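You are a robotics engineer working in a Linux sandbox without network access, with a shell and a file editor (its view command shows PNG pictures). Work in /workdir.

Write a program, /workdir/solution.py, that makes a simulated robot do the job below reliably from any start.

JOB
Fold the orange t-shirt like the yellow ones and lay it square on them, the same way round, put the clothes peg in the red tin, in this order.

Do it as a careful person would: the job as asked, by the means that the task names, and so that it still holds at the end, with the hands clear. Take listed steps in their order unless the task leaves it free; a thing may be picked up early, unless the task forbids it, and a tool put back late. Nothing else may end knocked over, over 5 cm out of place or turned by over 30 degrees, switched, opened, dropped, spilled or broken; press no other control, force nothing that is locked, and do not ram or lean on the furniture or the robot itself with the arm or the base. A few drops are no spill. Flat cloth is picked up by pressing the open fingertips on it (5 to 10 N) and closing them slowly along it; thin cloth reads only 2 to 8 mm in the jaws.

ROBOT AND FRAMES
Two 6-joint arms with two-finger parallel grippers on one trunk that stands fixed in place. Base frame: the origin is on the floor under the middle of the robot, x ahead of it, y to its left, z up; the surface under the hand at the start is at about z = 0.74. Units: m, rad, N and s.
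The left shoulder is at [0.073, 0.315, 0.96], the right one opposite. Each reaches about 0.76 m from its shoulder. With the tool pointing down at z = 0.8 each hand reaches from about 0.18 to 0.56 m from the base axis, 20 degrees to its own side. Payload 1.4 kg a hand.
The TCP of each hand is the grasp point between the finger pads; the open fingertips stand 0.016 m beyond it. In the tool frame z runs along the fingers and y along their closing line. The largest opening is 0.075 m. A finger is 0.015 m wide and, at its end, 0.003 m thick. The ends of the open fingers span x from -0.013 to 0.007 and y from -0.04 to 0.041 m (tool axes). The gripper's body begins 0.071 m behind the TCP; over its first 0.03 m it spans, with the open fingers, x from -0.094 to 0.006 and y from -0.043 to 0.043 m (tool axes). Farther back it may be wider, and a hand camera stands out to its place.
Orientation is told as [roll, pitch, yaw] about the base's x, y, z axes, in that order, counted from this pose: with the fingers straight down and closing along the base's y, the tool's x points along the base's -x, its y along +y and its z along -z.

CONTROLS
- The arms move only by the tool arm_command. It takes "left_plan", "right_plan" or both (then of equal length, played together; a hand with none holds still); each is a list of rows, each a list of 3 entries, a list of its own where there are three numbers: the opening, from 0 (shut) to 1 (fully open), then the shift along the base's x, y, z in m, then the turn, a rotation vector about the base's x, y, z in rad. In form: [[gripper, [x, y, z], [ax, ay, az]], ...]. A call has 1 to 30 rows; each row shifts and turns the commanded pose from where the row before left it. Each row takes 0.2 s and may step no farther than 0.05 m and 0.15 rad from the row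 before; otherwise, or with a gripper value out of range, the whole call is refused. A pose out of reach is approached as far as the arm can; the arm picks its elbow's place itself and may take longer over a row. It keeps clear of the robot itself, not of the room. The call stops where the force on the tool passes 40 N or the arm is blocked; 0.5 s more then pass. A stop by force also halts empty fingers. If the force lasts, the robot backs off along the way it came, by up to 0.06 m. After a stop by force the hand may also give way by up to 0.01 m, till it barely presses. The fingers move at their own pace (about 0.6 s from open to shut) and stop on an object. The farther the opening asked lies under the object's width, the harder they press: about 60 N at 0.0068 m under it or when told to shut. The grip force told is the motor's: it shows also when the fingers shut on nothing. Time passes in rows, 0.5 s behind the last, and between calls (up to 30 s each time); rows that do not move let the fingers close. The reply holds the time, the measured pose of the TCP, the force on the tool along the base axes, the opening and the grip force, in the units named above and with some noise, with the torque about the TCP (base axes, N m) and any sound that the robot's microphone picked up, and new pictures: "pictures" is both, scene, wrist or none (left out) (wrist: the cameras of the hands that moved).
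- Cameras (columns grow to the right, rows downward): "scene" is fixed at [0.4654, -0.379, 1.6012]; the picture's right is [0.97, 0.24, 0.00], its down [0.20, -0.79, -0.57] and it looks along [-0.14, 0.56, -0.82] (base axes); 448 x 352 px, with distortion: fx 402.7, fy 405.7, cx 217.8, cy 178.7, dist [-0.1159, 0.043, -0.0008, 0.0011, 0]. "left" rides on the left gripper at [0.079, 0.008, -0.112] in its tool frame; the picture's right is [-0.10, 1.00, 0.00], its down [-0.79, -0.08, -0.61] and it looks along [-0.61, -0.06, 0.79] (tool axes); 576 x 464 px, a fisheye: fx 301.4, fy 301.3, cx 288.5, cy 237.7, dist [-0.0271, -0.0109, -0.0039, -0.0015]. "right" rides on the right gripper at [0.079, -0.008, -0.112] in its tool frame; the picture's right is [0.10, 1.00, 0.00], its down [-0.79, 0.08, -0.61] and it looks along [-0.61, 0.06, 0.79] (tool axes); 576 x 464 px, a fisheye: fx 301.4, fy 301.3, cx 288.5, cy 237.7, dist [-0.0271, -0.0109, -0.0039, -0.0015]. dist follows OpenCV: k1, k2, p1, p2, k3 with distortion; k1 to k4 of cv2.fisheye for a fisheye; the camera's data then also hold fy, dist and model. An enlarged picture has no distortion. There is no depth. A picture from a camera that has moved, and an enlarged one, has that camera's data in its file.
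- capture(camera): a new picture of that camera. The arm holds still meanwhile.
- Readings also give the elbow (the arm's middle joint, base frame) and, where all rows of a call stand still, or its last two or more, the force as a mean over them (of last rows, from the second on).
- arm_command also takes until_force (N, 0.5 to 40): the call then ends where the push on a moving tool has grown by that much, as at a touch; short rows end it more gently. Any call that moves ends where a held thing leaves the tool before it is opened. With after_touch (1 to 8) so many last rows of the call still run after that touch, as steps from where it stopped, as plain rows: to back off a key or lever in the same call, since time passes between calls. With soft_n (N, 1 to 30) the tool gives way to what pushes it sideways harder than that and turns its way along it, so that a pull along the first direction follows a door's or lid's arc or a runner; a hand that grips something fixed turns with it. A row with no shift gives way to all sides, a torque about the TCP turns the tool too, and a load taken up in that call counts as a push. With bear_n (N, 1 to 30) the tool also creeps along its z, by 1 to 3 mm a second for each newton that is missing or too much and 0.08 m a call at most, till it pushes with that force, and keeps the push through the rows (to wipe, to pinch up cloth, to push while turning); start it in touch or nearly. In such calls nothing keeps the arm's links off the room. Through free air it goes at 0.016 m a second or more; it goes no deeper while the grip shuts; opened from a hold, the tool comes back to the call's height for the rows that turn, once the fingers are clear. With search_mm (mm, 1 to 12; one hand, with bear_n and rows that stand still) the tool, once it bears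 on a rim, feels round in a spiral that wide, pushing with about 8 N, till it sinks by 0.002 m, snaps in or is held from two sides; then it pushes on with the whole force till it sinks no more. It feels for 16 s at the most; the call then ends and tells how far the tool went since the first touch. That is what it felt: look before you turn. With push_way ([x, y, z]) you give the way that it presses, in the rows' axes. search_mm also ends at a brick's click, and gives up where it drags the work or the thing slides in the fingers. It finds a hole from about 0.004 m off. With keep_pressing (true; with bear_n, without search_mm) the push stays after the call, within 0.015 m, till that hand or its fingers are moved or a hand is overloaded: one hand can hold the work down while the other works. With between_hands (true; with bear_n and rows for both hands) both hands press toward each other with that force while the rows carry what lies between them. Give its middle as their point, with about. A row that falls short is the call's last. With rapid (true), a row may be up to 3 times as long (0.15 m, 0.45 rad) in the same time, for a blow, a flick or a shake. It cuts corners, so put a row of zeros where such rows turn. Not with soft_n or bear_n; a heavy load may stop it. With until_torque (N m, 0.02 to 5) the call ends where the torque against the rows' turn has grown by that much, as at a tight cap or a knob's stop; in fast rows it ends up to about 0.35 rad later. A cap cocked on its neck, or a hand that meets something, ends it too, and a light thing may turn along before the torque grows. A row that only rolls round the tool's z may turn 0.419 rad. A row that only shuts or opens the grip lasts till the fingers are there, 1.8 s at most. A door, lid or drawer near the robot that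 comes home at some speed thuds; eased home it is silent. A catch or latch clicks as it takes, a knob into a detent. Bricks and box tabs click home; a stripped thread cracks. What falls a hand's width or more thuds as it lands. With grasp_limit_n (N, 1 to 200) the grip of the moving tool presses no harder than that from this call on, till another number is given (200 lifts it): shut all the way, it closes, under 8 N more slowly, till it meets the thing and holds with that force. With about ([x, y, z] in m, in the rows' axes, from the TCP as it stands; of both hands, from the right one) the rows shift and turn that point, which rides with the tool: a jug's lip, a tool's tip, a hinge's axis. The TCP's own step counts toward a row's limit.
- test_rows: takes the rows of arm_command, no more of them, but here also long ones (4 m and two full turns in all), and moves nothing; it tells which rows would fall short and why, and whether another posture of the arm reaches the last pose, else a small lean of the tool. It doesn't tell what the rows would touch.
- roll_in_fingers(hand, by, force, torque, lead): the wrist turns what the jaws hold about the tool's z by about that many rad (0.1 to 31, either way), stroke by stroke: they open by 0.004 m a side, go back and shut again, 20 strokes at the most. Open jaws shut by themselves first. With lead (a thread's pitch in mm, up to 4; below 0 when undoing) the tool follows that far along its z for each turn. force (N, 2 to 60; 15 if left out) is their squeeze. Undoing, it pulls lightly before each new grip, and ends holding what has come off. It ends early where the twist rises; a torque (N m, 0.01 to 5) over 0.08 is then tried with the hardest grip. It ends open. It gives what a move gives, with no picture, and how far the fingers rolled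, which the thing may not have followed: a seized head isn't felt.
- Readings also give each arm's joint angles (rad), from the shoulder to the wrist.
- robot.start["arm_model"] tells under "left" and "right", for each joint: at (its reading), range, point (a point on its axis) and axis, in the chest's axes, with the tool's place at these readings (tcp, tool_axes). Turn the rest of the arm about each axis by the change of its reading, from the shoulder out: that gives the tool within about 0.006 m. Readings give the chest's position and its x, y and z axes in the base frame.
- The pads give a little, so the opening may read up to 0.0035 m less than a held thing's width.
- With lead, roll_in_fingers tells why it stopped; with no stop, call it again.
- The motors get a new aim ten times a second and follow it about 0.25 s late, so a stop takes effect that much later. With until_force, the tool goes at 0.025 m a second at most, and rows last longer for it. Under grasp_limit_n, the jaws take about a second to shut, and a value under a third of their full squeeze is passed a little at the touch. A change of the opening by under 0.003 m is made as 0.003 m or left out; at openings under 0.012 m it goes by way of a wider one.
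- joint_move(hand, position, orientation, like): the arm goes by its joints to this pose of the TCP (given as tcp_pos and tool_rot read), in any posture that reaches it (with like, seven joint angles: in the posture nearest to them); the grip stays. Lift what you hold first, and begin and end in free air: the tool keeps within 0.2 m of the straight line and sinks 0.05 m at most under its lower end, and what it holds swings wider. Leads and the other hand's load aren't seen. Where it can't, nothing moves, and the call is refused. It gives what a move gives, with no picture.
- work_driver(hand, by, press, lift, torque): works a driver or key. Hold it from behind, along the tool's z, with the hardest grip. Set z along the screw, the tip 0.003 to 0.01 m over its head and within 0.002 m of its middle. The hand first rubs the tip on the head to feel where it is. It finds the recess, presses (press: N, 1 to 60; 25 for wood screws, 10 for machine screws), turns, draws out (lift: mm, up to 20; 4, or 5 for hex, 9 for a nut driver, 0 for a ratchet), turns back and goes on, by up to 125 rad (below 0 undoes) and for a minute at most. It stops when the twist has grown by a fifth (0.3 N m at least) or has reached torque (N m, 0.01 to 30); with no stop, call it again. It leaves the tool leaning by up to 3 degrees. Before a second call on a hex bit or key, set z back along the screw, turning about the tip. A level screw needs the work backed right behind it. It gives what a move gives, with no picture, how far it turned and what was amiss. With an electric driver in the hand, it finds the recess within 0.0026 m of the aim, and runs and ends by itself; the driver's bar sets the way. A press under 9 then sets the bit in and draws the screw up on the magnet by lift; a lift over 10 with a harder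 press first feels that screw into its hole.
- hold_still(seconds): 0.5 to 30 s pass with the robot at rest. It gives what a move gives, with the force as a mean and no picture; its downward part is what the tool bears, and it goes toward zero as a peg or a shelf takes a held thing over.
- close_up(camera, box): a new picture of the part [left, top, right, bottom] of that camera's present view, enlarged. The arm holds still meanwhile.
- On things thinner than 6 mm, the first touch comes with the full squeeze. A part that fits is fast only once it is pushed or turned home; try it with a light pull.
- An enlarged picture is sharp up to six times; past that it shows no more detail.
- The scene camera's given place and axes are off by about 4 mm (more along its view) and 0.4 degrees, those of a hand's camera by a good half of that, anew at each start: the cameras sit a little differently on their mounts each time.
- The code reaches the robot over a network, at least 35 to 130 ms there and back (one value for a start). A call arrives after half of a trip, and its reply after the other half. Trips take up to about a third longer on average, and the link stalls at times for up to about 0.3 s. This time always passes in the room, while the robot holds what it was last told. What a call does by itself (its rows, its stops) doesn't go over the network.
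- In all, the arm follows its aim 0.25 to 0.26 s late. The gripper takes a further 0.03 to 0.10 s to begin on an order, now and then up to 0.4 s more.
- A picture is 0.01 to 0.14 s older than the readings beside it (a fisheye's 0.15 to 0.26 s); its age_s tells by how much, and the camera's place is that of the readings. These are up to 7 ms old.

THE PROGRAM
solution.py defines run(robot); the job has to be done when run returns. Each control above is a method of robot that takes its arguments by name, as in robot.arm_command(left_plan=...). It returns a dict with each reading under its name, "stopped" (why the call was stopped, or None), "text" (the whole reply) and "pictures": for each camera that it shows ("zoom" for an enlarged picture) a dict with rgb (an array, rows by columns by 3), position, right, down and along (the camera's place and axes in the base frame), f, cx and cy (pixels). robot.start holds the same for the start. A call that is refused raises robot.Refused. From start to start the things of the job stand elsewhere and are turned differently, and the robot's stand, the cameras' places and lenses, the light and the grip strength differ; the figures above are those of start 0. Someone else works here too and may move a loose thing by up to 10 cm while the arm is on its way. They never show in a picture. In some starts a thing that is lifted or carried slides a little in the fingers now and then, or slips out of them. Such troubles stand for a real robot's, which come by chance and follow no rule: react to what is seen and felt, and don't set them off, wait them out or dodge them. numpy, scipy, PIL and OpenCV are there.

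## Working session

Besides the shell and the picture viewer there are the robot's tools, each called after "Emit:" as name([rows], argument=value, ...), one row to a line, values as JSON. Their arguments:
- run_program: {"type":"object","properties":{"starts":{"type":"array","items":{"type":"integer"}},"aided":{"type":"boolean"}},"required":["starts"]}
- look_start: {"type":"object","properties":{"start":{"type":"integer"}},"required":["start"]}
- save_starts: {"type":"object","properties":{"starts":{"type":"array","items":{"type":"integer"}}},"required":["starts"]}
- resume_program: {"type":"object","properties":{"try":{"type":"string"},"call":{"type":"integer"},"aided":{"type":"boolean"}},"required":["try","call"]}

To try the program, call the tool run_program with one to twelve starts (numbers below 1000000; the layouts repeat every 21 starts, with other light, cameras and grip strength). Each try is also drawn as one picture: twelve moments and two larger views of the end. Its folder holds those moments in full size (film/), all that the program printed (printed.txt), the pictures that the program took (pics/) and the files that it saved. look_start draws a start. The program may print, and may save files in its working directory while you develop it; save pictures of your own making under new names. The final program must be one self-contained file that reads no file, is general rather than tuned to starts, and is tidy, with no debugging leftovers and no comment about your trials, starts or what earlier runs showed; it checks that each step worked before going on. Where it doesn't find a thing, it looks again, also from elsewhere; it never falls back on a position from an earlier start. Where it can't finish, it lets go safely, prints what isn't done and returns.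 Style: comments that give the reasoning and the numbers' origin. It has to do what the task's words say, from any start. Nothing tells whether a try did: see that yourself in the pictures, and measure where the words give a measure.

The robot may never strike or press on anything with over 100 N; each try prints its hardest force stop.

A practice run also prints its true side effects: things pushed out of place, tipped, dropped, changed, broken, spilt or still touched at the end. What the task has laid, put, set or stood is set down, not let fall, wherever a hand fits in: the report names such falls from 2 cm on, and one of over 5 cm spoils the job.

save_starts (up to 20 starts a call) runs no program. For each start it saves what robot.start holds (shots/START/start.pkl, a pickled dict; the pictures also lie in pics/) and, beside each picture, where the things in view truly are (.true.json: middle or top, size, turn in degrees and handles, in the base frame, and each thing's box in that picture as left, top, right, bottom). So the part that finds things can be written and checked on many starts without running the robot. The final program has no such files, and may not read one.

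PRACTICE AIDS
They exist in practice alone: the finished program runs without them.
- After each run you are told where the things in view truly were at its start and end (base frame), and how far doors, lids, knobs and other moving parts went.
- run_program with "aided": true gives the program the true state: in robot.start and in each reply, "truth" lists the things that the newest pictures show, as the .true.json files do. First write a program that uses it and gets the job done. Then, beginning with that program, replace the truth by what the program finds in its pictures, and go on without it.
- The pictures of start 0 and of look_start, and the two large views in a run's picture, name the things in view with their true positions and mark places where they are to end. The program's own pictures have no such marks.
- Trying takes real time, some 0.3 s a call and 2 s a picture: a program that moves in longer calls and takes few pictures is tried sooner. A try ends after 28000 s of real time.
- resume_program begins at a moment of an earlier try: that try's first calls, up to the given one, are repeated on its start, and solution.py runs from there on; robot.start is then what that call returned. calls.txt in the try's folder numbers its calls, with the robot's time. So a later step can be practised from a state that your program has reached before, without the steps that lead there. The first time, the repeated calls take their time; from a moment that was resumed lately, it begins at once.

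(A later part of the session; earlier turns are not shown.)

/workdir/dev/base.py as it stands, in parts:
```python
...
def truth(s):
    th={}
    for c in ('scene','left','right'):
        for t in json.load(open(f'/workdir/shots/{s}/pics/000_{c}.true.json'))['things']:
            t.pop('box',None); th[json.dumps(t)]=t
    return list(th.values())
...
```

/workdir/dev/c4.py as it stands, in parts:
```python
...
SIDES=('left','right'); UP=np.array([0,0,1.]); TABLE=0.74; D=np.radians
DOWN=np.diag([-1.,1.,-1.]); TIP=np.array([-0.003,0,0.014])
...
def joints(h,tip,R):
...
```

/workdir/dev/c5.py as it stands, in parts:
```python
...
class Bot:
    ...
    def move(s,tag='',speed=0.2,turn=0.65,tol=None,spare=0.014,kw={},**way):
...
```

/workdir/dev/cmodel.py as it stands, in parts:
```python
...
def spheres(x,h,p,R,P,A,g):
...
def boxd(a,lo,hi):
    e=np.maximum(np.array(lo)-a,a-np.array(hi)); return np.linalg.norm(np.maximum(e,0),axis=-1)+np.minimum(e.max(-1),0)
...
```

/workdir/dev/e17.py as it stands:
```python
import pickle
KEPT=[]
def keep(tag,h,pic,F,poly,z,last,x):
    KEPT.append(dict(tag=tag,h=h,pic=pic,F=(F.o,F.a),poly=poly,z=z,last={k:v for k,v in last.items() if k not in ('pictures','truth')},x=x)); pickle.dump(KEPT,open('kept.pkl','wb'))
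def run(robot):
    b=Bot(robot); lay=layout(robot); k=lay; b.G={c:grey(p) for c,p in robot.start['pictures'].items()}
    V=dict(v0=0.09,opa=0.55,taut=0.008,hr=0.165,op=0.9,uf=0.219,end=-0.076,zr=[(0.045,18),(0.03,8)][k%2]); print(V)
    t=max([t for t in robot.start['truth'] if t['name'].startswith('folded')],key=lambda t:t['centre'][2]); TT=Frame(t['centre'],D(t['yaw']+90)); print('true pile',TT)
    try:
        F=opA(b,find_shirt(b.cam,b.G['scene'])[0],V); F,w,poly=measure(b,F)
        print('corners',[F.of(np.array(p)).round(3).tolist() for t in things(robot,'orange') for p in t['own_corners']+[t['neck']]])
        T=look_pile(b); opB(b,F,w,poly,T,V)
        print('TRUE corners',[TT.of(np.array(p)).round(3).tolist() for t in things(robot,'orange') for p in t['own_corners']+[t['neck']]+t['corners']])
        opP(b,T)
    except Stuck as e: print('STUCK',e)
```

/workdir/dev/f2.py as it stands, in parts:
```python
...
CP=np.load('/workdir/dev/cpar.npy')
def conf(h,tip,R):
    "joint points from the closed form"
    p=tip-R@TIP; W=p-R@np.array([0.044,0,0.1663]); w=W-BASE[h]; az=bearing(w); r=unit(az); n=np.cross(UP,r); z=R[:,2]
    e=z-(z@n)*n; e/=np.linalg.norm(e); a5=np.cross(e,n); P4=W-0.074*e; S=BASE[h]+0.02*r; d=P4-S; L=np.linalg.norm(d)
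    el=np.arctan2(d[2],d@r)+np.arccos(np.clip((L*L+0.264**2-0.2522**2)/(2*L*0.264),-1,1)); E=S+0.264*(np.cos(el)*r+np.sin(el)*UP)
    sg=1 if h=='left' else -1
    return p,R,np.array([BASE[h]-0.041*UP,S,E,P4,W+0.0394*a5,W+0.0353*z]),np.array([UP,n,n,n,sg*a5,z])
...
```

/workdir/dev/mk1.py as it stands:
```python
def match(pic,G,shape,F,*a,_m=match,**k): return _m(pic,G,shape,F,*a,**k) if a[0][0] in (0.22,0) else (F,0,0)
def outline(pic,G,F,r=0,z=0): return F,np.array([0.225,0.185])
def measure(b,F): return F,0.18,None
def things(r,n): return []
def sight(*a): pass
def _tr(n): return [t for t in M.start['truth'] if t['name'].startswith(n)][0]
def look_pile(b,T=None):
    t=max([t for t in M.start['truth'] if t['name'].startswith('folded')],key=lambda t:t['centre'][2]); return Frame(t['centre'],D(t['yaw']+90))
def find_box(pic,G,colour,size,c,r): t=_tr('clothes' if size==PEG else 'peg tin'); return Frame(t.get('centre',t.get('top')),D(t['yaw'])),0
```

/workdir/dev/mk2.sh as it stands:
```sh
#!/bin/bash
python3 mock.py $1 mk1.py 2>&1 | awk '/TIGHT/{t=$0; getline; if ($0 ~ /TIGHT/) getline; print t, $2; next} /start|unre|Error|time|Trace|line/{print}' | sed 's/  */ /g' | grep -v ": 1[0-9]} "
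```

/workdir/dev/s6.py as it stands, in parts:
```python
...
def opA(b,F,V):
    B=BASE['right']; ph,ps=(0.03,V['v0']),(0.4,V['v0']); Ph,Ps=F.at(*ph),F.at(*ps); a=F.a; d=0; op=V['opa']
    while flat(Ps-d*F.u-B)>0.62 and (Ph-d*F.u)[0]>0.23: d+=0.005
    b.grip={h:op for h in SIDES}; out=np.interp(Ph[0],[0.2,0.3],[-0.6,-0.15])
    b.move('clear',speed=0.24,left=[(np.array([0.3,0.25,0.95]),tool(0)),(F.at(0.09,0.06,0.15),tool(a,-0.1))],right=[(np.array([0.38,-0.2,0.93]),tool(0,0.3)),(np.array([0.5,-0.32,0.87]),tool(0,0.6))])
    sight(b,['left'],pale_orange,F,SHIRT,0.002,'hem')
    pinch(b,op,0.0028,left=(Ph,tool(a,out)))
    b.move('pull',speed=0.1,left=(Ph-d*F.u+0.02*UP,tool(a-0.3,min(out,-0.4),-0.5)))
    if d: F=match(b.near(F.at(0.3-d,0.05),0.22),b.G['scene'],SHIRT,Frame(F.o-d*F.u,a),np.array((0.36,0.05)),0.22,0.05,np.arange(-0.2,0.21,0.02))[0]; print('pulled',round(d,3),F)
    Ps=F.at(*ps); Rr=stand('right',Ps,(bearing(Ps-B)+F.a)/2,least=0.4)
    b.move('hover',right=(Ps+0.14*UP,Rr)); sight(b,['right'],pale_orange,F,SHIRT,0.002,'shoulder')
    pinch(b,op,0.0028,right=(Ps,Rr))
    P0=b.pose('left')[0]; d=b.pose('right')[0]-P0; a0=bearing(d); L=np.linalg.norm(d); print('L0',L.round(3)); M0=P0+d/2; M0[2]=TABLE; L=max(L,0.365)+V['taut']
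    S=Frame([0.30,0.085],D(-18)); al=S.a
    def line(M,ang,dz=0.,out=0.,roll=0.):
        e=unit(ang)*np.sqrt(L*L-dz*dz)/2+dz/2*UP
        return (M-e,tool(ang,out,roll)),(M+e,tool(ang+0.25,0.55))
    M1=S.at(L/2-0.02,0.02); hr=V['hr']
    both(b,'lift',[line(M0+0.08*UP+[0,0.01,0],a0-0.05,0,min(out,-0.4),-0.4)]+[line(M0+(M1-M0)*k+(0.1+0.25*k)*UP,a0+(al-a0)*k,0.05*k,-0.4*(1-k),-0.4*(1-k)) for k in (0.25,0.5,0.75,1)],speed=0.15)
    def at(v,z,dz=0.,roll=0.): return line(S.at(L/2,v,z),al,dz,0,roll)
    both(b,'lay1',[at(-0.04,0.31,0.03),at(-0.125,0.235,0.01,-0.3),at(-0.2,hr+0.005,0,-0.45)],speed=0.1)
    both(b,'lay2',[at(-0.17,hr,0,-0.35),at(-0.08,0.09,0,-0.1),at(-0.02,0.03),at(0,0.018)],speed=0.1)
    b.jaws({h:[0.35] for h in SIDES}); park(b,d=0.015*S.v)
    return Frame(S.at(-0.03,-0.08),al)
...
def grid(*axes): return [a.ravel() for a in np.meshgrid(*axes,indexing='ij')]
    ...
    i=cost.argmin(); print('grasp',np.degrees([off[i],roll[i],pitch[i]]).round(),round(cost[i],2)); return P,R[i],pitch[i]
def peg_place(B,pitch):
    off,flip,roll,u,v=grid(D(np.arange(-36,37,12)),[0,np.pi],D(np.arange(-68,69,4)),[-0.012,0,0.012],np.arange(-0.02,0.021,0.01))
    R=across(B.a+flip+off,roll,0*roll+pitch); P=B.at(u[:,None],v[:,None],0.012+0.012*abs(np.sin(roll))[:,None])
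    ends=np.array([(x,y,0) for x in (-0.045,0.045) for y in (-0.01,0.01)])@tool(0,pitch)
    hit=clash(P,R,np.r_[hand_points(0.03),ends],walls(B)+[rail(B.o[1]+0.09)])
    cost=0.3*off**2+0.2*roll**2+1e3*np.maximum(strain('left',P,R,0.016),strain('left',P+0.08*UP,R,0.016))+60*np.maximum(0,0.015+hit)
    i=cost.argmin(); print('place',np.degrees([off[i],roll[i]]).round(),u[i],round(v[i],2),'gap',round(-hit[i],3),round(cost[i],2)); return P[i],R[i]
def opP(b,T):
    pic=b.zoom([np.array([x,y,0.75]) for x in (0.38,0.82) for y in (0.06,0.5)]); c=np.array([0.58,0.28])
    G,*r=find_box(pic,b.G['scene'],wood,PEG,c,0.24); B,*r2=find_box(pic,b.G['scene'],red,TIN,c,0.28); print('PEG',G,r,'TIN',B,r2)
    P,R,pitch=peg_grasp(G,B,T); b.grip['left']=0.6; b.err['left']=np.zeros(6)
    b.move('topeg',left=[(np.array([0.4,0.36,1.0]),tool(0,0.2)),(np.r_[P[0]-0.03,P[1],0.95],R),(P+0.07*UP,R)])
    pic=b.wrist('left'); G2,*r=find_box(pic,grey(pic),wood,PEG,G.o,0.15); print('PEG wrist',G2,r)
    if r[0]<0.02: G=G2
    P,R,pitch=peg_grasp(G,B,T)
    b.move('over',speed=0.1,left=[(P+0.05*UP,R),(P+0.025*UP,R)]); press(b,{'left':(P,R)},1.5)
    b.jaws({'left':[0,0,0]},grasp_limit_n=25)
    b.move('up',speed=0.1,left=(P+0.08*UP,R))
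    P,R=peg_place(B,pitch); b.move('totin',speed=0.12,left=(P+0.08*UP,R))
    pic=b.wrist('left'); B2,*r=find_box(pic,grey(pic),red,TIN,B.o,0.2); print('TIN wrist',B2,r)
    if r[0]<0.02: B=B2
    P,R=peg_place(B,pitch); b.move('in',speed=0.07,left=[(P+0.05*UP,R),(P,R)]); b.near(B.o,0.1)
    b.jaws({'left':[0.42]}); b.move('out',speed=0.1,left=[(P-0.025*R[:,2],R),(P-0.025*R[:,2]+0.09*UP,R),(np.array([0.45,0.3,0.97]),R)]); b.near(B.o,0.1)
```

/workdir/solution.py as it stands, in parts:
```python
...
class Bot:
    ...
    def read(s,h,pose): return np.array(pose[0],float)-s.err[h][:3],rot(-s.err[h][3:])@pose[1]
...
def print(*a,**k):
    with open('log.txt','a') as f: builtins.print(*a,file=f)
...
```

```bash
cd /workdir/dev; sed -n 30,40p cmodel.py; python3 -c "
import f2,numpy as np; print(f2.CP.round(3))"; cat > an26.py <<'EOF'
from base import load,truth
import f2,cmodel
from c4 import *
g={}; exec(open('../solution.py').read(),g)
for n in (14,2,5,16,3,12):
    t=max([t for t in truth(n) if t['name'].startswith('folded')],key=lambda t:t['centre'][2]); T=g['Frame'](t['centre'],D(t['yaw']+90))
    for ro in (5,15,25):
      out=[]
      for h,(P,R) in zip(SIDES,g['pair'](T,-0.076,0.058,0.042+0.03,8,52,ro)):
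        cf=[np.array(a)[None] for a in f2.conf(h,P,R)]; a,r,k=cmodel.spheres(f2.CP,h,*cf,np.zeros(1)); a=a[0]
        dp=cmodel.boxd(a[:k],[-0.1,-0.436,0.794],[0.164,0.436,0.858])-r[:k]; ds=np.linalg.norm(a[:k-2,None]-a[None,-5:],axis=2)-r[:k-2,None]-r[None,-5:]
        out+=[h[0],P.round(3).tolist(),np.degrees(Rot.from_matrix(R@DOWN).as_euler('xyz')).round().tolist(),'dp',int(dp.min()*1e3),int(dp.argmin()),'ds',int(ds.min()*1e3),[int(i) for i in np.unravel_index(ds.argmin(),ds.shape)],'d',round(float(joints(h,P,R)[0]),3)]
      print(n,ro,*out)
EOF
python3 an26.py
```

```text
        ds=(np.linalg.norm(a[:,:n-2,None]-a[:,None,-5:],axis=3)-r[:n-2,None]-r[None,-5:]).min((1,2))
        out[h]=np.minimum(dp,ds)
    if len(cf)==2:
        a,r,_=S['left']; b=S['right'][0]
        d2=(a*a).sum(2)[:,:,None]+(b*b).sum(2)[:,None]-2*a@b.transpose(0,2,1)
        out['arms']=(np.sqrt(np.maximum(d2,0))-r[:,None]-r[None]).min((1,2))-x[-4]
    return out,S
if __name__=='__main__':
    from scipy.optimize import least_squares
    data=pickle.load(open('cdata.pkl','rb'))
    cf={h:[np.array([d[3][h][i] for d in data]) for i in range(4)] for h in('left','right')}
[ 0.01   0.038  0.017  0.012  0.046 -0.064 -0.003  0.005  0.009 -0.011
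 -0.056  0.048 -0.045  0.002  0.001  0.062 -0.052 -0.106  0.054 -0.041
  0.005 -0.135 -0.037 -0.138 -0.012  0.009 -0.076 -0.    -0.043  0.003
 -0.13  -0.07   0.009 -0.148  0.015  0.097 -0.001 -0.119  0.079  0.003
 -0.128  0.006  0.09  -0.026 -0.106  0.015  0.05  -0.153  0.001  0.019
  0.054  0.034  0.031  0.076  0.064  0.003  0.035  0.035 -0.001]
14 5 l [0.192, 0.357, 0.812] [-23.0, -7.0, -76.0] dp -7 5 ds 44 [25, 3] d 0.239 r [0.214, 0.244, 0.812] [12.0, -51.0, 92.0] dp 1 20 ds 335 [39, 0] d 0.405
14 15 l [0.192, 0.357, 0.812] [-23.0, -7.0, -76.0] dp -7 5 ds 44 [25, 3] d 0.239 r [0.214, 0.244, 0.812] [24.0, -50.0, 83.0] dp 8 20 ds 338 [39, 0] d 0.418
14 25 l [0.192, 0.357, 0.812] [-25.0, -7.0, -76.0] dp -7 5 ds 48 [25, 3] d 0.247 r [0.214, 0.244, 0.812] [37.0, -46.0, 73.0] dp 15 0 ds 343 [39, 0] d 0.435
2 5 l [0.207, 0.409, 0.812] [-10.0, -6.0, -80.0] dp 5 5 ds 52 [26, 2] d 0.225 r [0.209, 0.293, 0.812] [20.0, -52.0, 85.0] dp 0 20 ds 371 [39, 0] d 0.447
2 15 l [0.207, 0.409, 0.812] [-18.0, -6.0, -83.0] dp 7 5 ds 57 [27, 2] d 0.248 r [0.209, 0.293, 0.812] [35.0, -48.0, 68.0] dp 8 20 ds 372 [39, 0] d 0.45
2 25 l [0.207, 0.409, 0.812] [-28.0, -7.0, -85.0] dp 9 5 ds 65 [27, 3] d 0.278 r [0.209, 0.293, 0.812] [40.0, -44.0, 60.0] dp 8 0 ds 374 [39, 0] d 0.451
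5 5 l [0.215, 0.371, 0.812] [-10.0, -8.0, -92.0] dp 16 5 ds 42 [26, 2] d 0.217 r [0.205, 0.256, 0.812] [43.0, -48.0, 60.0] dp 4 0 ds 343 [39, 0] d 0.408
5 15 l [0.215, 0.371, 0.812] [-15.0, -8.0, -93.0] dp 17 5 ds 47 [26, 2] d 0.232 r [0.205, 0.256, 0.812] [43.0, -48.0, 60.0] dp 4 0 ds 343 [39, 0] d 0.408
5 25 l [0.215, 0.371, 0.812] [-25.0, -7.0, -92.0] dp 18 5 ds 61 [26, 3] d 0.264 r [0.205, 0.256, 0.812] [43.0, -48.0, 60.0] dp 4 0 ds 343 [39, 0] d 0.408
16 5 l [0.202, 0.482, 0.812] [-27.0, -2.0, -74.0] dp 40 18 ds 100 [27, 2] d 0.309 r [0.206, 0.366, 0.812] [37.0, -55.0, 69.0] dp 1 20 ds 421 [39, 0] d 0.499
16 15 l [0.202, 0.482, 0.812] [-27.0, -2.0, -74.0] dp 40 18 ds 100 [27, 2] d 0.309 r [0.206, 0.366, 0.812] [43.0, -52.0, 60.0] dp 4 20 ds 421 [39, 0] d 0.498
16 25 l [0.202, 0.482, 0.812] [-35.0, -2.0, -77.0] dp 46 18 ds 105 [27, 2] d 0.329 r [0.206, 0.366, 0.812] [43.0, -52.0, 60.0] dp 4 20 ds 421 [39, 0] d 0.498
3 5 l [0.206, 0.321, 0.812] [-10.0, -8.0, -78.0] dp 5 5 ds 31 [24, 2] d 0.203 r [0.228, 0.208, 0.812] [8.0, -52.0, 95.0] dp 13 20 ds 311 [39, 0] d 0.376
3 15 l [0.206, 0.321, 0.812] [-15.0, -8.0, -77.0] dp 5 5 ds 38 [24, 2] d 0.22 r [0.228, 0.208, 0.812] [24.0, -50.0, 83.0] dp 22 20 ds 316 [39, 0] d 0.395
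3 25 l [0.206, 0.321, 0.812] [-25.0, -7.0, -76.0] dp 6 5 ds 52 [24, 3] d 0.252 r [0.228, 0.208, 0.812] [37.0, -46.0, 73.0] dp 29 0 ds 322 [39, 0] d 0.414
12 5 l [0.208, 0.352, 0.812] [-5.0, -8.0, -88.0] dp 7 7 ds 31 [26, 2] d 0.191 r [0.21, 0.236, 0.812] [28.0, -50.0, 75.0] dp 3 20 ds 329 [39, 0] d 0.397
12 15 l [0.208, 0.352, 0.812] [-15.0, -8.0, -87.0] dp 8 5 ds 45 [25, 2] d 0.224 r [0.21, 0.236, 0.812] [31.0, -49.0, 71.0] dp 6 20 ds 329 [39, 0] d 0.398
12 25 l [0.208, 0.352, 0.812] [-25.0, -7.0, -86.0] dp 9 5 ds 58 [25, 3] d 0.256 r [0.21, 0.236, 0.812] [37.0, -46.0, 63.0] dp 9 0 ds 330 [39, 0] d 0.399
```

```bash
cd /workdir/dev; python3 - <<'EOF'
s=open('s6.py').read()
s=s.replace("def peg_place(B,pitch):\n    off,flip,roll,u,v=grid(D(np.arange(-36,37,12)),[0,np.pi],D(np.arange(-68,69,4)),[-0.012,0,0.012],np.arange(-0.02,0.021,0.01))",
"def peg_place(B,pitch,R0):\n    off,roll,u,v,z=grid(D(np.arange(-36,37,12)),D(np.arange(-68,69,4)),[-0.012,0,0.012],np.arange(-0.02,0.021,0.01),[0,0.006]); flip=np.pi*(R0[:,0]@B.u>0)")
s=s.replace("0.012+0.012*abs(np.sin(roll))[:,None])","(z+0.012+0.012*abs(np.sin(roll)))[:,None])").replace("cost=0.3*off**2+0.2*roll**2+","cost=20*z+0.3*off**2+0.2*roll**2+").replace("u[i],round(v[i],2),'gap'","u[i],round(v[i],2),z[i],'gap'")
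s=s.replace("peg_place(B,pitch); b.move('totin'","peg_place(B,pitch,R); b.move('totin'").replace("peg_place(B,pitch); b.move('in'","peg_place(B,pitch,R); b.move('in'")
s=s.replace("b.move('hover',right=(Ps+0.14*UP,Rr))","b.move('hover',right=(Ps+0.14*UP-0.03*F.v,Rr))")
open('s6.py','w').write(s)
EOF
./mk.sh c5.py dbg.py v1.py v3.py v6.py v5.py s6a.py s6.py e17.py
cat > mk3.sh <<'EOF'
python3 mock.py $1 mk1.py 2>&1 | awk '/== start/{printf "\n%s ",$3; g=0; u=0} /TIGHT/{t=$0; sub(/\[\[.*/,"",t); gsub(/ |TIGHT|\x27/,"",t); pend=t; next} /unre/{if(u++<2)printf "%s;",$0} /Error|Trace/{printf "%s;",$0} /^place/{if(g==0)printf "%s;",$0; g=2} {if(pend!=""){ if(pend ~ /:-|:[0-3][,}]/) printf "%s@%s;",pend,$2; pend=""}}' | sed 's/  */ /g'
EOF
bash mk3.sh 1,2,7,13,17,11,19,20
```

```text
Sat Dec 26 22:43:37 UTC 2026

1 place [-12. -28.] -0.012 0.02 0.006 gap 0.008 0.62;
2 {left:2,right:4}@off;place [-24. -48.] -0.012 -0.02 0.0 gap 0.003 0.94;
7 place [ 0. -52.] -0.012 -0.02 0.0 gap 0.003 0.89;
13 place [ 36. -32.] 0.0 0.0 0.0 gap 0.002 0.94;
17 place [-12. -52.] 0.012 -0.02 0.0 gap 0.003 0.89;
11 place [ 0. -32.] -0.012 0.02 0.006 gap 0.009 0.57;
19 place [ 0. -28.] 0.012 0.02 0.006 gap 0.009 0.53;
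20 {arms:2}@above;place [ 24. -16.] 0.012 0.01 0.006 gap 0.009 0.53;
```

Emit:
run_program(starts=[14,2,5,16,3,12,1,4,7,13,17,20], aided=true)

```text
start 14: the program ran to its end; ended at 46 s after 35 calls; force stops 0; side effects: line tee is still touched; picture: runs/021_start14/film.png
truly, at the start (base frame, m): orange t-shirt middle [0.44, -0.134, 0.742], its own corners (two of the hem, then the upper outer ends) [[0.183, -0.01, 0.742], [0.241, -0.338, 0.742], [0.597, -0.362, 0.743], [0.509, 0.134, 0.743]], the middle of its top edge [0.64, -0.099, 0.742], 100% lying open; clothes peg middle [0.482, 0.249, 0.747], turned -134.0 degrees; peg tin top [0.688, 0.339, 0.744], turned -56.0 degrees; folded yellow t-shirt middle [0.278, 0.315, 0.771], turned -79.0 degrees; folded yellow t-shirt middle [0.292, 0.315, 0.75], turned -81.0 degrees; porch post middle [0.32, -0.475, 0.764], turned -90.0 degrees; porch post middle [0.24, -0.475, 0.764], turned -90.0 degrees; chimney middle [0.42, -0.475, 0.759], turned -90.0 degrees
truly, at the end (base frame, m): orange t-shirt middle [0.433, -0.128, 0.743], its own corners (two of the hem, then the upper outer ends) [[0.186, -0.037, 0.742], [0.223, -0.314, 0.746], [0.577, -0.36, 0.742], [0.503, 0.134, 0.743]], the middle of its top edge [0.634, -0.099, 0.742], 100% lying open; clothes peg middle [0.482, 0.249, 0.747], turned -134.0 degrees; peg tin top [0.688, 0.339, 0.744], turned -56.0 degrees; folded yellow t-shirt middle [0.292, 0.315, 0.75], turned -81.0 degrees; folded yellow t-shirt middle [0.278, 0.315, 0.771], turned -79.0 degrees; red tin middle [0.688, 0.339, 0.76], turned -56.0 degrees; porch post middle [0.24, -0.475, 0.764], turned -90.0 degrees; porch post middle [0.32, -0.475, 0.764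], turned -90.0 degrees; chimney middle [0.42, -0.475, 0.759], turned -90.0 degrees

start 2: the program ran to its end; ended at 70 s after 32 calls; force stops 0; side effects: line tee is still touched; picture: runs/021_start2/film.png
truly, at the start (base frame, m): orange t-shirt middle [0.44, -0.093, 0.742], its own corners (two of the hem, then the upper outer ends) [[0.171, 0.002, 0.742], [0.264, -0.318, 0.742], [0.621, -0.303, 0.743], [0.479, 0.181, 0.743]], the middle of its top edge [0.635, -0.036, 0.742], 100% lying open; clothes peg middle [0.53, 0.397, 0.747], turned 87.0 degrees; peg tin top [0.693, 0.199, 0.744], turned -83.0 degrees; folded yellow t-shirt middle [0.284, 0.352, 0.771], turned -89.0 degrees; folded yellow t-shirt middle [0.295, 0.344, 0.75], turned -92.0 degrees
truly, at the end (base frame, m): orange t-shirt middle [0.473, -0.055, 0.747], its own corners (two of the hem, then the upper outer ends) [[0.284, 0.064, 0.742], [0.279, -0.023, 0.741], [0.596, -0.027, 0.741], [0.539, -0.143, 0.746]], the middle of its top edge [0.645, -0.115, 0.742], 47% lying open; clothes peg middle [0.53, 0.397, 0.747], turned 87.0 degrees; peg tin top [0.693, 0.199, 0.744], turned -83.0 degrees; red tin middle [0.693, 0.199, 0.76], turned -83.0 degrees; folded yellow t-shirt middle [0.295, 0.344, 0.75], turned -92.0 degrees; folded yellow t-shirt middle [0.284, 0.352, 0.771], turned -89.0 degrees; porch post middle [0.32, -0.525, 0.764], turned -90.0 degrees

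start 5: the program ran to its end; ended at 133 s after 61 calls; force stops 0; side effects: none; picture: runs/021_start5/film.png
truly, at the start (base frame, m): orange t-shirt middle [0.446, -0.208, 0.742], its own corners (two of the hem, then the upper outer ends) [[0.185, -0.092, 0.742], [0.253, -0.418, 0.742], [0.61, -0.431, 0.743], [0.507, 0.063, 0.743]], the middle of its top edge [0.645, -0.166, 0.742], 100% lying open; clothes peg middle [0.502, 0.163, 0.747], turned -103.0 degrees; peg tin top [0.635, 0.218, 0.744], turned -68.0 degrees; folded yellow t-shirt middle [0.286, 0.307, 0.771], turned -95.0 degrees; folded yellow t-shirt middle [0.295, 0.294, 0.75], turned -98.0 degrees
truly, at the end (base frame, m): orange t-shirt middle [0.295, 0.301, 0.795], its own corners (two of the hem, then the upper outer ends) [[0.388, 0.38, 0.792], [0.407, 0.277, 0.782], [0.345, 0.311, 0.796], [0.342, 0.249, 0.796]], the middle of its top edge [0.402, 0.303, 0.784], 27% lying open; clothes peg middle [0.642, 0.231, 0.751], turned -95.0 degrees; peg tin top [0.635, 0.218, 0.744], turned -68.0 degrees; porch post middle [0.24, -0.575, 0.764], turned -90.0 degrees; porch post middle [0.32, -0.575, 0.764], turned -90.0 degrees; gable with a hole middle [0.245, -0.635, 0.777], turned 0.0 degrees; folded yellow t-shirt middle [0.286, 0.307, 0.771], turned -95.0 degrees; folded yellow t-shirt middle [0.295, 0.294, 0.75], turned -98.0 degrees; long plain log middle [0.245, -0.695, 0.75], turned 0.0 degrees; red tin middle [0.635, 0.218, 0.76], turned -68.0 degrees; plain gable middle [0.425, -0.635, 0.777], turned 0.0 degrees; long green log middle [0.245, -0.745, 0.75], turned 0.0 degrees; long green log middle [0.425, -0.695, 0.75], turned 0.0 degrees; long plain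 log middle [0.245, -0.795, 0.75], turned 0.0 degrees; long plain log middle [0.245, -0.845, 0.75], turned 0.0 degrees

start 16: the program ran to its end; ended at 125 s after 58 calls; force stops 0; side effects: line tee is still touched; picture: runs/021_start16/film.png
truly, at the start (base frame, m): orange t-shirt middle [0.456, -0.087, 0.742], its own corners (two of the hem, then the upper outer ends) [[0.193, 0.024, 0.742], [0.268, -0.301, 0.742], [0.624, -0.307, 0.743], [0.511, 0.185, 0.743]], the middle of its top edge [0.654, -0.041, 0.742], 100% lying open; clothes peg middle [0.477, 0.303, 0.747], turned -110.0 degrees; peg tin top [0.59, 0.252, 0.744], turned -64.0 degrees; folded yellow t-shirt middle [0.28, 0.427, 0.771], turned -88.0 degrees; folded yellow t-shirt middle [0.291, 0.42, 0.75], turned -91.0 degrees
truly, at the end (base frame, m): orange t-shirt middle [0.258, 0.427, 0.798], its own corners (two of the hem, then the upper outer ends) [[0.333, 0.489, 0.792], [0.342, 0.432, 0.793], [0.311, 0.454, 0.804], [0.316, 0.384, 0.811]], the middle of its top edge [0.375, 0.431, 0.783], 27% lying open; clothes peg middle [0.609, 0.242, 0.751], turned -87.0 degrees; peg tin top [0.592, 0.252, 0.744], turned -64.0 degrees; gable with a hole middle [0.245, -0.535, 0.777], turned 0.0 degrees; porch post middle [0.24, -0.475, 0.764], turned -90.0 degrees; long plain log middle [0.245, -0.595, 0.75], turned 0.0 degrees; porch post middle [0.32, -0.475, 0.764], turned -90.0 degrees; long green log middle [0.245, -0.645, 0.75], turned 0.0 degrees; long plain log middle [0.245, -0.695, 0.75], turned 0.0 degrees; plain gable middle [0.425, -0.535, 0.777], turned 0.0 degrees; red tin middle [0.592, 0.252, 0.76], turned -64.0 degrees; chimney middle [0.42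, -0.475, 0.759], turned -90.0 degrees; long plain log middle [0.245, -0.745, 0.75], turned 0.0 degrees; long green log middle [0.425, -0.595, 0.75], turned 0.0 degrees; folded yellow t-shirt middle [0.28, 0.427, 0.771], turned -88.0 degrees; long plain log middle [0.425, -0.645, 0.75], turned 0.0 degrees

start 3: the program ran to its end; ended at 152 s after 78 calls; force stops 0; side effects: none; picture: runs/021_start3/film.png
truly, at the start (base frame, m): orange t-shirt middle [0.41, -0.187, 0.742], its own corners (two of the hem, then the upper outer ends) [[0.176, -0.024, 0.742], [0.181, -0.357, 0.742], [0.529, -0.437, 0.742], [0.521, 0.067, 0.743]], the middle of its top edge [0.613, -0.184, 0.742], 100% lying open; clothes peg middle [0.474, 0.278, 0.747], turned -90.0 degrees; peg tin top [0.592, 0.255, 0.744], turned -65.0 degrees; folded yellow t-shirt middle [0.292, 0.279, 0.771], turned -79.0 degrees; folded yellow t-shirt middle [0.305, 0.279, 0.75], turned -82.0 degrees
truly, at the end (base frame, m): orange t-shirt middle [0.295, 0.276, 0.795], its own corners (two of the hem, then the upper outer ends) [[0.373, 0.351, 0.788], [0.372, 0.268, 0.788], [0.345, 0.3, 0.795], [0.347, 0.235, 0.805]], the middle of its top edge [0.403, 0.323, 0.779], 28% lying open; clothes peg middle [0.626, 0.259, 0.751], turned -74.0 degrees; peg tin top [0.593, 0.255, 0.744], turned -66.0 degrees; porch post middle [0.24, -0.575, 0.764], turned -90.0 degrees; gable with a hole middle [0.245, -0.635, 0.777], turned 0.0 degrees; porch post middle [0.32, -0.575, 0.764], turned -90.0 degrees; folded yellow t-shirt middle [0.292, 0.279, 0.771], turned -79.0 degrees; long plain log middle [0.245, -0.695, 0.75], turned 0.0 degrees; red tin middle [0.593, 0.255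, 0.76], turned -66.0 degrees; folded yellow t-shirt middle [0.305, 0.279, 0.75], turned -82.0 degrees; chimney middle [0.42, -0.575, 0.759], turned -90.0 degrees; long green log middle [0.245, -0.745, 0.75], turned 0.0 degrees; plain gable middle [0.425, -0.635, 0.777], turned 0.0 degrees; long plain log middle [0.245, -0.795, 0.75], turned 0.0 degrees; long green log middle [0.425, -0.695, 0.75], turned 0.0 degrees; long plain log middle [0.425, -0.745, 0.75], turned 0.0 degrees

start 12: the program ran to its end; ended at 118 s after 57 calls; force stops 0; side effects: none; picture: runs/021_start12/film.png
truly, at the start (base frame, m): orange t-shirt middle [0.423, -0.221, 0.742], its own corners (two of the hem, then the upper outer ends) [[0.193, -0.053, 0.742], [0.19, -0.385, 0.742], [0.536, -0.474, 0.743], [0.54, 0.03, 0.743]], the middle of its top edge [0.626, -0.223, 0.742], 100% lying open; clothes peg middle [0.519, 0.378, 0.747], turned -135.0 degrees; peg tin top [0.628, 0.169, 0.744], turned -65.0 degrees; folded yellow t-shirt middle [0.285, 0.295, 0.771], turned -89.0 degrees; folded yellow t-shirt middle [0.295, 0.287, 0.75], turned -92.0 degrees; red tin middle [0.628, 0.169, 0.76], turned -65.0 degrees
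truly, at the end (base frame, m): orange t-shirt middle [0.275, 0.297, 0.796], its own corners (two of the hem, then the upper outer ends) [[0.363, 0.332, 0.795], [0.35, 0.274, 0.794], [0.339, 0.302, 0.797], [0.339, 0.284, 0.805]], the middle of its top edge [0.394, 0.297, 0.783], 31% lying open; clothes peg middle [0.645, 0.178, 0.751], turned -87.0 degrees; peg tin top [0.628, 0.169, 0.744], turned -65.0 degrees; porch post middle [0.24, -0.575, 0.764], turned -90.0 degrees; gable with a hole middle [0.245, -0.635, 0.777], turned 0.0 degrees; porch post middle [0.32, -0.575, 0.764], turned -90.0 degrees; long plain log middle [0.245, -0.695, 0.75], turned 0.0 degrees; folded yellow t-shirt middle [0.285, 0.295, 0.771], turned -89.0 degrees; folded yellow t-shirt middle [0.295, 0.287, 0.75], turned -92.0 degrees; chimney middle [0.42, -0.575, 0.759], turned -90.0 degrees; long green log middle [0.245, -0.745, 0.75], turned 0.0 degrees; red tin middle [0.628, 0.169, 0.76], turned -65.0 degrees; long plain log middle [0.245, -0.795, 0.75], turned 0.0 degrees; long green log middle [0.425, -0.695, 0.75], turned 0.0 degrees; long plain log middle [0.425, -0.745, 0.75], turned 0.0 degrees; long plain log middle [0.245, -0.845, 0.75], turned 0.0 degrees

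start 1: the program ran to its end; ended at 125 s after 57 calls; force stops 0; side effects: none; picture: runs/021_start1/film.png
truly, at the start (base frame, m): orange t-shirt middle [0.497, -0.113, 0.742], its own corners (two of the hem, then the upper outer ends) [[0.288, 0.081, 0.742], [0.247, -0.249, 0.742], [0.579, -0.377, 0.743], [0.642, 0.123, 0.743]], the middle of its top edge [0.698, -0.138, 0.742], 100% lying open; clothes peg middle [0.537, 0.368, 0.747], turned -89.0 degrees; peg tin top [0.653, 0.319, 0.744], turned -67.0 degrees; folded yellow t-shirt middle [0.341, 0.342, 0.771], turned -106.0 degrees; folded yellow t-shirt middle [0.348, 0.332, 0.75], turned -109.0 degrees
truly, at the end (base frame, m): orange t-shirt middle [0.347, 0.347, 0.796], its own corners (two of the hem, then the upper outer ends) [[0.442, 0.355, 0.793], [0.43, 0.322, 0.792], [0.403, 0.367, 0.797], [0.411, 0.296, 0.806]], the middle of its top edge [0.458, 0.344, 0.782], 26% lying open; clothes peg middle [0.668, 0.361, 0.77], turned -86.0 degrees; peg tin top [0.655, 0.322, 0.744], turned -68.0 degrees; porch post middle [0.29, -0.525, 0.764], turned -90.0 degrees; gable with a hole middle [0.295, -0.585, 0.777], turned 0.0 degrees; folded yellow t-shirt middle [0.341, 0.342, 0.771], turned -106.0 degrees; porch post middle [0.37, -0.525, 0.764], turned -90.0 degrees; folded yellow t-shirt middle [0.348, 0.332, 0.75], turned -109.0 degrees; long plain log middle [0.295, -0.645, 0.75], turned 0.0 degrees; long green log middle [0.295, -0.695, 0.75], turned 0.0 degrees; long plain log middle [0.295, -0.745, 0.75], turned 0.0 degrees; chimney middle [0.47, -0.525, 0.759], turned -90.0 degrees; red tin middle [0.655, 0.322, 0.76], turned -68.0 degrees; plain gable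 middle [0.475, -0.585, 0.777], turned 0.0 degrees; long plain log middle [0.295, -0.795, 0.75], turned 0.0 degrees; long green log middle [0.475, -0.645, 0.75], turned 0.0 degrees

start 4: the program ran to its end; ended at 120 s after 57 calls; force stops 0; side effects: none; picture: runs/021_start4/film.png
truly, at the start (base frame, m): orange t-shirt middle [0.492, -0.098, 0.742], its own corners (two of the hem, then the upper outer ends) [[0.234, 0.025, 0.742], [0.294, -0.303, 0.742], [0.65, -0.326, 0.743], [0.56, 0.171, 0.743]], the middle of its top edge [0.692, -0.062, 0.742], 100% lying open; clothes peg middle [0.515, 0.396, 0.747], turned -73.0 degrees; peg tin top [0.668, 0.339, 0.744], turned -112.0 degrees; folded yellow t-shirt middle [0.336, 0.309, 0.771], turned -88.0 degrees; folded yellow t-shirt middle [0.347, 0.302, 0.75], turned -90.0 degrees
truly, at the end (base frame, m): orange t-shirt middle [0.325, 0.312, 0.794], its own corners (two of the hem, then the upper outer ends) [[0.414, 0.407, 0.786], [0.432, 0.289, 0.787], [0.366, 0.346, 0.788], [0.38, 0.263, 0.802]], the middle of its top edge [0.438, 0.306, 0.783], 27% lying open; clothes peg middle [0.7, 0.324, 0.751], turned -115.0 degrees; peg tin top [0.674, 0.337, 0.744], turned -111.0 degrees; gable with a hole middle [0.295, -0.535, 0.777], turned 0.0 degrees; porch post middle [0.29, -0.475, 0.764], turned -90.0 degrees; long plain log middle [0.295, -0.595, 0.75], turned 0.0 degrees; folded yellow t-shirt middle [0.336, 0.309, 0.771], turned -88.0 degrees; long green log middle [0.295, -0.645, 0.75], turned 0.0 degrees; porch post middle [0.37, -0.475, 0.764], turned -90.0 degrees; folded yellow t-shirt middle [0.347, 0.302, 0.75], turned -90.0 degrees; long plain log middle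 [0.295, -0.695, 0.75], turned 0.0 degrees; long plain log middle [0.295, -0.745, 0.75], turned 0.0 degrees; plain gable middle [0.475, -0.535, 0.777], turned 0.0 degrees; chimney middle [0.47, -0.475, 0.759], turned -90.0 degrees; red tin middle [0.674, 0.337, 0.76], turned -111.0 degrees; long green log middle [0.475, -0.595, 0.75], turned 0.0 degrees

start 7: the program ran to its end; ended at 127 s after 56 calls; force stops 0; side effects: none; picture: runs/021_start7/film.png
truly, at the start (base frame, m): orange t-shirt middle [0.46, -0.157, 0.742], its own corners (two of the hem, then the upper outer ends) [[0.235, 0.017, 0.742], [0.223, -0.315, 0.742], [0.566, -0.413, 0.743], [0.583, 0.091, 0.742]], the middle of its top edge [0.663, -0.164, 0.742], 100% lying open; clothes peg middle [0.524, 0.334, 0.747], turned -87.0 degrees; peg tin top [0.736, 0.279, 0.744], turned -86.0 degrees; folded yellow t-shirt middle [0.356, 0.293, 0.771], turned -84.0 degrees; folded yellow t-shirt middle [0.369, 0.291, 0.75], turned -86.0 degrees
truly, at the end (base frame, m): orange t-shirt middle [0.363, 0.282, 0.794], its own corners (two of the hem, then the upper outer ends) [[0.448, 0.428, 0.757], [0.478, 0.258, 0.787], [0.405, 0.309, 0.786], [0.392, 0.214, 0.799]], the middle of its top edge [0.465, 0.294, 0.788], 29% lying open; clothes peg middle [0.736, 0.269, 0.751], turned -75.0 degrees; peg tin top [0.707, 0.28, 0.744], turned -87.0 degrees; porch post middle [0.29, -0.525, 0.764], turned -90.0 degrees; folded yellow t-shirt middle [0.356, 0.293, 0.771], turned -84.0 degrees; gable with a hole middle [0.295, -0.585, 0.777], turned 0.0 degrees; folded yellow t-shirt middle [0.369, 0.291, 0.75], turned -86.0 degrees; porch post middle [0.37, -0.525, 0.764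], turned -90.0 degrees; long plain log middle [0.295, -0.645, 0.75], turned 0.0 degrees; long green log middle [0.295, -0.695, 0.75], turned 0.0 degrees; long plain log middle [0.295, -0.745, 0.75], turned 0.0 degrees; chimney middle [0.47, -0.525, 0.759], turned -90.0 degrees; plain gable middle [0.475, -0.585, 0.777], turned 0.0 degrees; red tin middle [0.707, 0.28, 0.76], turned -87.0 degrees; long green log middle [0.475, -0.645, 0.75], turned 0.0 degrees; long plain log middle [0.295, -0.795, 0.75], turned 0.0 degrees

start 13: the program ran to its end; ended at 119 s after 57 calls; force stops 0; side effects: none; picture: runs/021_start13/film.png
truly, at the start (base frame, m): orange t-shirt middle [0.562, -0.14, 0.742], its own corners (two of the hem, then the upper outer ends) [[0.348, 0.049, 0.742], [0.315, -0.283, 0.742], [0.652, -0.402, 0.743], [0.701, 0.1, 0.743]], the middle of its top edge [0.764, -0.159, 0.742], 100% lying open; clothes peg middle [0.548, 0.263, 0.747], turned -92.0 degrees; peg tin top [0.697, 0.346, 0.744], turned -128.0 degrees; folded yellow t-shirt middle [0.364, 0.279, 0.771], turned -85.0 degrees; folded yellow t-shirt middle [0.377, 0.275, 0.75], turned -88.0 degrees
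truly, at the end (base frame, m): orange t-shirt middle [0.365, 0.279, 0.796], its own corners (two of the hem, then the upper outer ends) [[0.451, 0.358, 0.787], [0.477, 0.26, 0.786], [0.408, 0.321, 0.786], [0.404, 0.218, 0.801]], the middle of its top edge [0.474, 0.281, 0.784], 26% lying open; clothes peg middle [0.699, 0.347, 0.751], turned -83.0 degrees; peg tin top [0.695, 0.346, 0.744], turned -128.0 degrees; porch post middle [0.34, -0.525, 0.764], turned -90.0 degrees; gable with a hole middle [0.345, -0.585, 0.777], turned 0.0 degrees; folded yellow t-shirt middle [0.364, 0.279, 0.771], turned -85.0 degrees; folded yellow t-shirt middle [0.377, 0.275, 0.75], turned -88.0 degrees; long plain log middle [0.345, -0.645, 0.75], turned 0.0 degrees; porch post middle [0.42, -0.525, 0.764], turned -90.0 degrees; long green log middle [0.345, -0.695, 0.75], turned 0.0 degrees; long plain log middle [0.345, -0.745, 0.75], turned 0.0 degrees; red tin middle [0.695, 0.346, 0.76], turned -128.0 degrees; chimney middle [0.52, -0.525, 0.759], turned -90.0 degrees; long plain log middle [0.345, -0.795, 0.75], turned 0.0 degrees; plain gable middle [0.525, -0.585, 0.777], turned 0.0 degrees; long plain log middle [0.525, -0.745, 0.75], turned 0.0 degrees

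start 17: the program ran to its end; ended at 124 s after 58 calls; force stops 0; side effects: none; picture: runs/021_start17/film.png
truly, at the start (base frame, m): orange t-shirt middle [0.501, -0.162, 0.742], its own corners (two of the hem, then the upper outer ends) [[0.261, -0.008, 0.742], [0.279, -0.34, 0.742], [0.629, -0.408, 0.743], [0.602, 0.096, 0.743]], the middle of its top edge [0.704, -0.151, 0.742], 100% lying open; clothes peg middle [0.557, 0.347, 0.747], turned -110.0 degrees; peg tin top [0.752, 0.306, 0.744], turned -78.0 degrees; folded yellow t-shirt middle [0.34, 0.304, 0.771], turned -101.0 degrees; folded yellow t-shirt middle [0.348, 0.291, 0.75], turned -104.0 degrees
truly, at the end (base frame, m): orange t-shirt middle [0.344, 0.3, 0.797], its own corners (two of the hem, then the upper outer ends) [[0.45, 0.351, 0.789], [0.423, 0.265, 0.788], [0.406, 0.302, 0.786], [0.376, 0.244, 0.808]], the middle of its top edge [0.45, 0.281, 0.782], 27% lying open; clothes peg middle [0.733, 0.307, 0.751], turned -92.0 degrees; peg tin top [0.723, 0.306, 0.744], turned -77.0 degrees; porch post middle [0.29, -0.525, 0.764], turned -90.0 degrees; gable with a hole middle [0.295, -0.585, 0.777], turned 0.0 degrees; folded yellow t-shirt middle [0.34, 0.304, 0.771], turned -101.0 degrees; folded yellow t-shirt middle [0.348, 0.291, 0.75], turned -104.0 degrees; porch post middle [0.37, -0.525, 0.764], turned -90.0 degrees; long plain log middle [0.295, -0.645, 0.75], turned 0.0 degrees; long green log middle [0.295, -0.695, 0.75], turned 0.0 degrees; long plain log middle [0.295, -0.745, 0.75], turned 0.0 degrees; chimney middle [0.47, -0.525, 0.759], turned -90.0 degrees; plain gable middle [0.475, -0.585, 0.777], turned 0.0 degrees; long plain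 log middle [0.295, -0.795, 0.75], turned 0.0 degrees; long green log middle [0.475, -0.645, 0.75], turned 0.0 degrees; red tin middle [0.723, 0.306, 0.76], turned -77.0 degrees

start 20: the program ran to its end; ended at 138 s after 56 calls; force stops 1, the hardest at 40 N; side effects: none; picture: runs/021_start20/film.png
truly, at the start (base frame, m): orange t-shirt middle [0.44, -0.065, 0.742], its own corners (two of the hem, then the upper outer ends) [[0.18, 0.052, 0.742], [0.246, -0.274, 0.742], [0.603, -0.289, 0.743], [0.502, 0.205, 0.743]], the middle of its top edge [0.639, -0.024, 0.742], 100% lying open; clothes peg middle [0.495, 0.338, 0.747], turned -110.0 degrees; peg tin top [0.62, 0.365, 0.744], turned -119.0 degrees; folded yellow t-shirt middle [0.29, 0.401, 0.771], turned -78.0 degrees; folded yellow t-shirt middle [0.304, 0.402, 0.75], turned -81.0 degrees
truly, at the end (base frame, m): orange t-shirt middle [0.277, 0.403, 0.797], its own corners (two of the hem, then the upper outer ends) [[0.352, 0.5, 0.787], [0.391, 0.362, 0.796], [0.25, 0.471, 0.79], [0.322, 0.371, 0.804]], the middle of its top edge [0.385, 0.43, 0.795], 25% lying open; clothes peg middle [0.614, 0.368, 0.751], turned -109.0 degrees; peg tin top [0.62, 0.365, 0.744], turned -119.0 degrees; porch post middle [0.24, -0.475, 0.764], turned -90.0 degrees; gable with a hole middle [0.245, -0.535, 0.777], turned 0.0 degrees; porch post middle [0.32, -0.475, 0.764], turned -90.0 degrees; long plain log middle [0.245, -0.595, 0.75], turned 0.0 degrees; long green log middle [0.245, -0.645, 0.75], turned 0.0 degrees; chimney middle [0.42, -0.475, 0.759], turned -90.0 degrees; plain gable middle [0.425, -0.535, 0.777], turned 0.0 degrees; folded yellow t-shirt middle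 [0.29, 0.401, 0.771], turned -78.0 degrees; long plain log middle [0.245, -0.695, 0.75], turned 0.0 degrees; folded yellow t-shirt middle [0.304, 0.402, 0.75], turned -81.0 degrees; red tin middle [0.62, 0.365, 0.76], turned -119.0 degrees; long green log middle [0.425, -0.595, 0.75], turned 0.0 degrees; long plain log middle [0.425, -0.645, 0.75], turned 0.0 degrees
```

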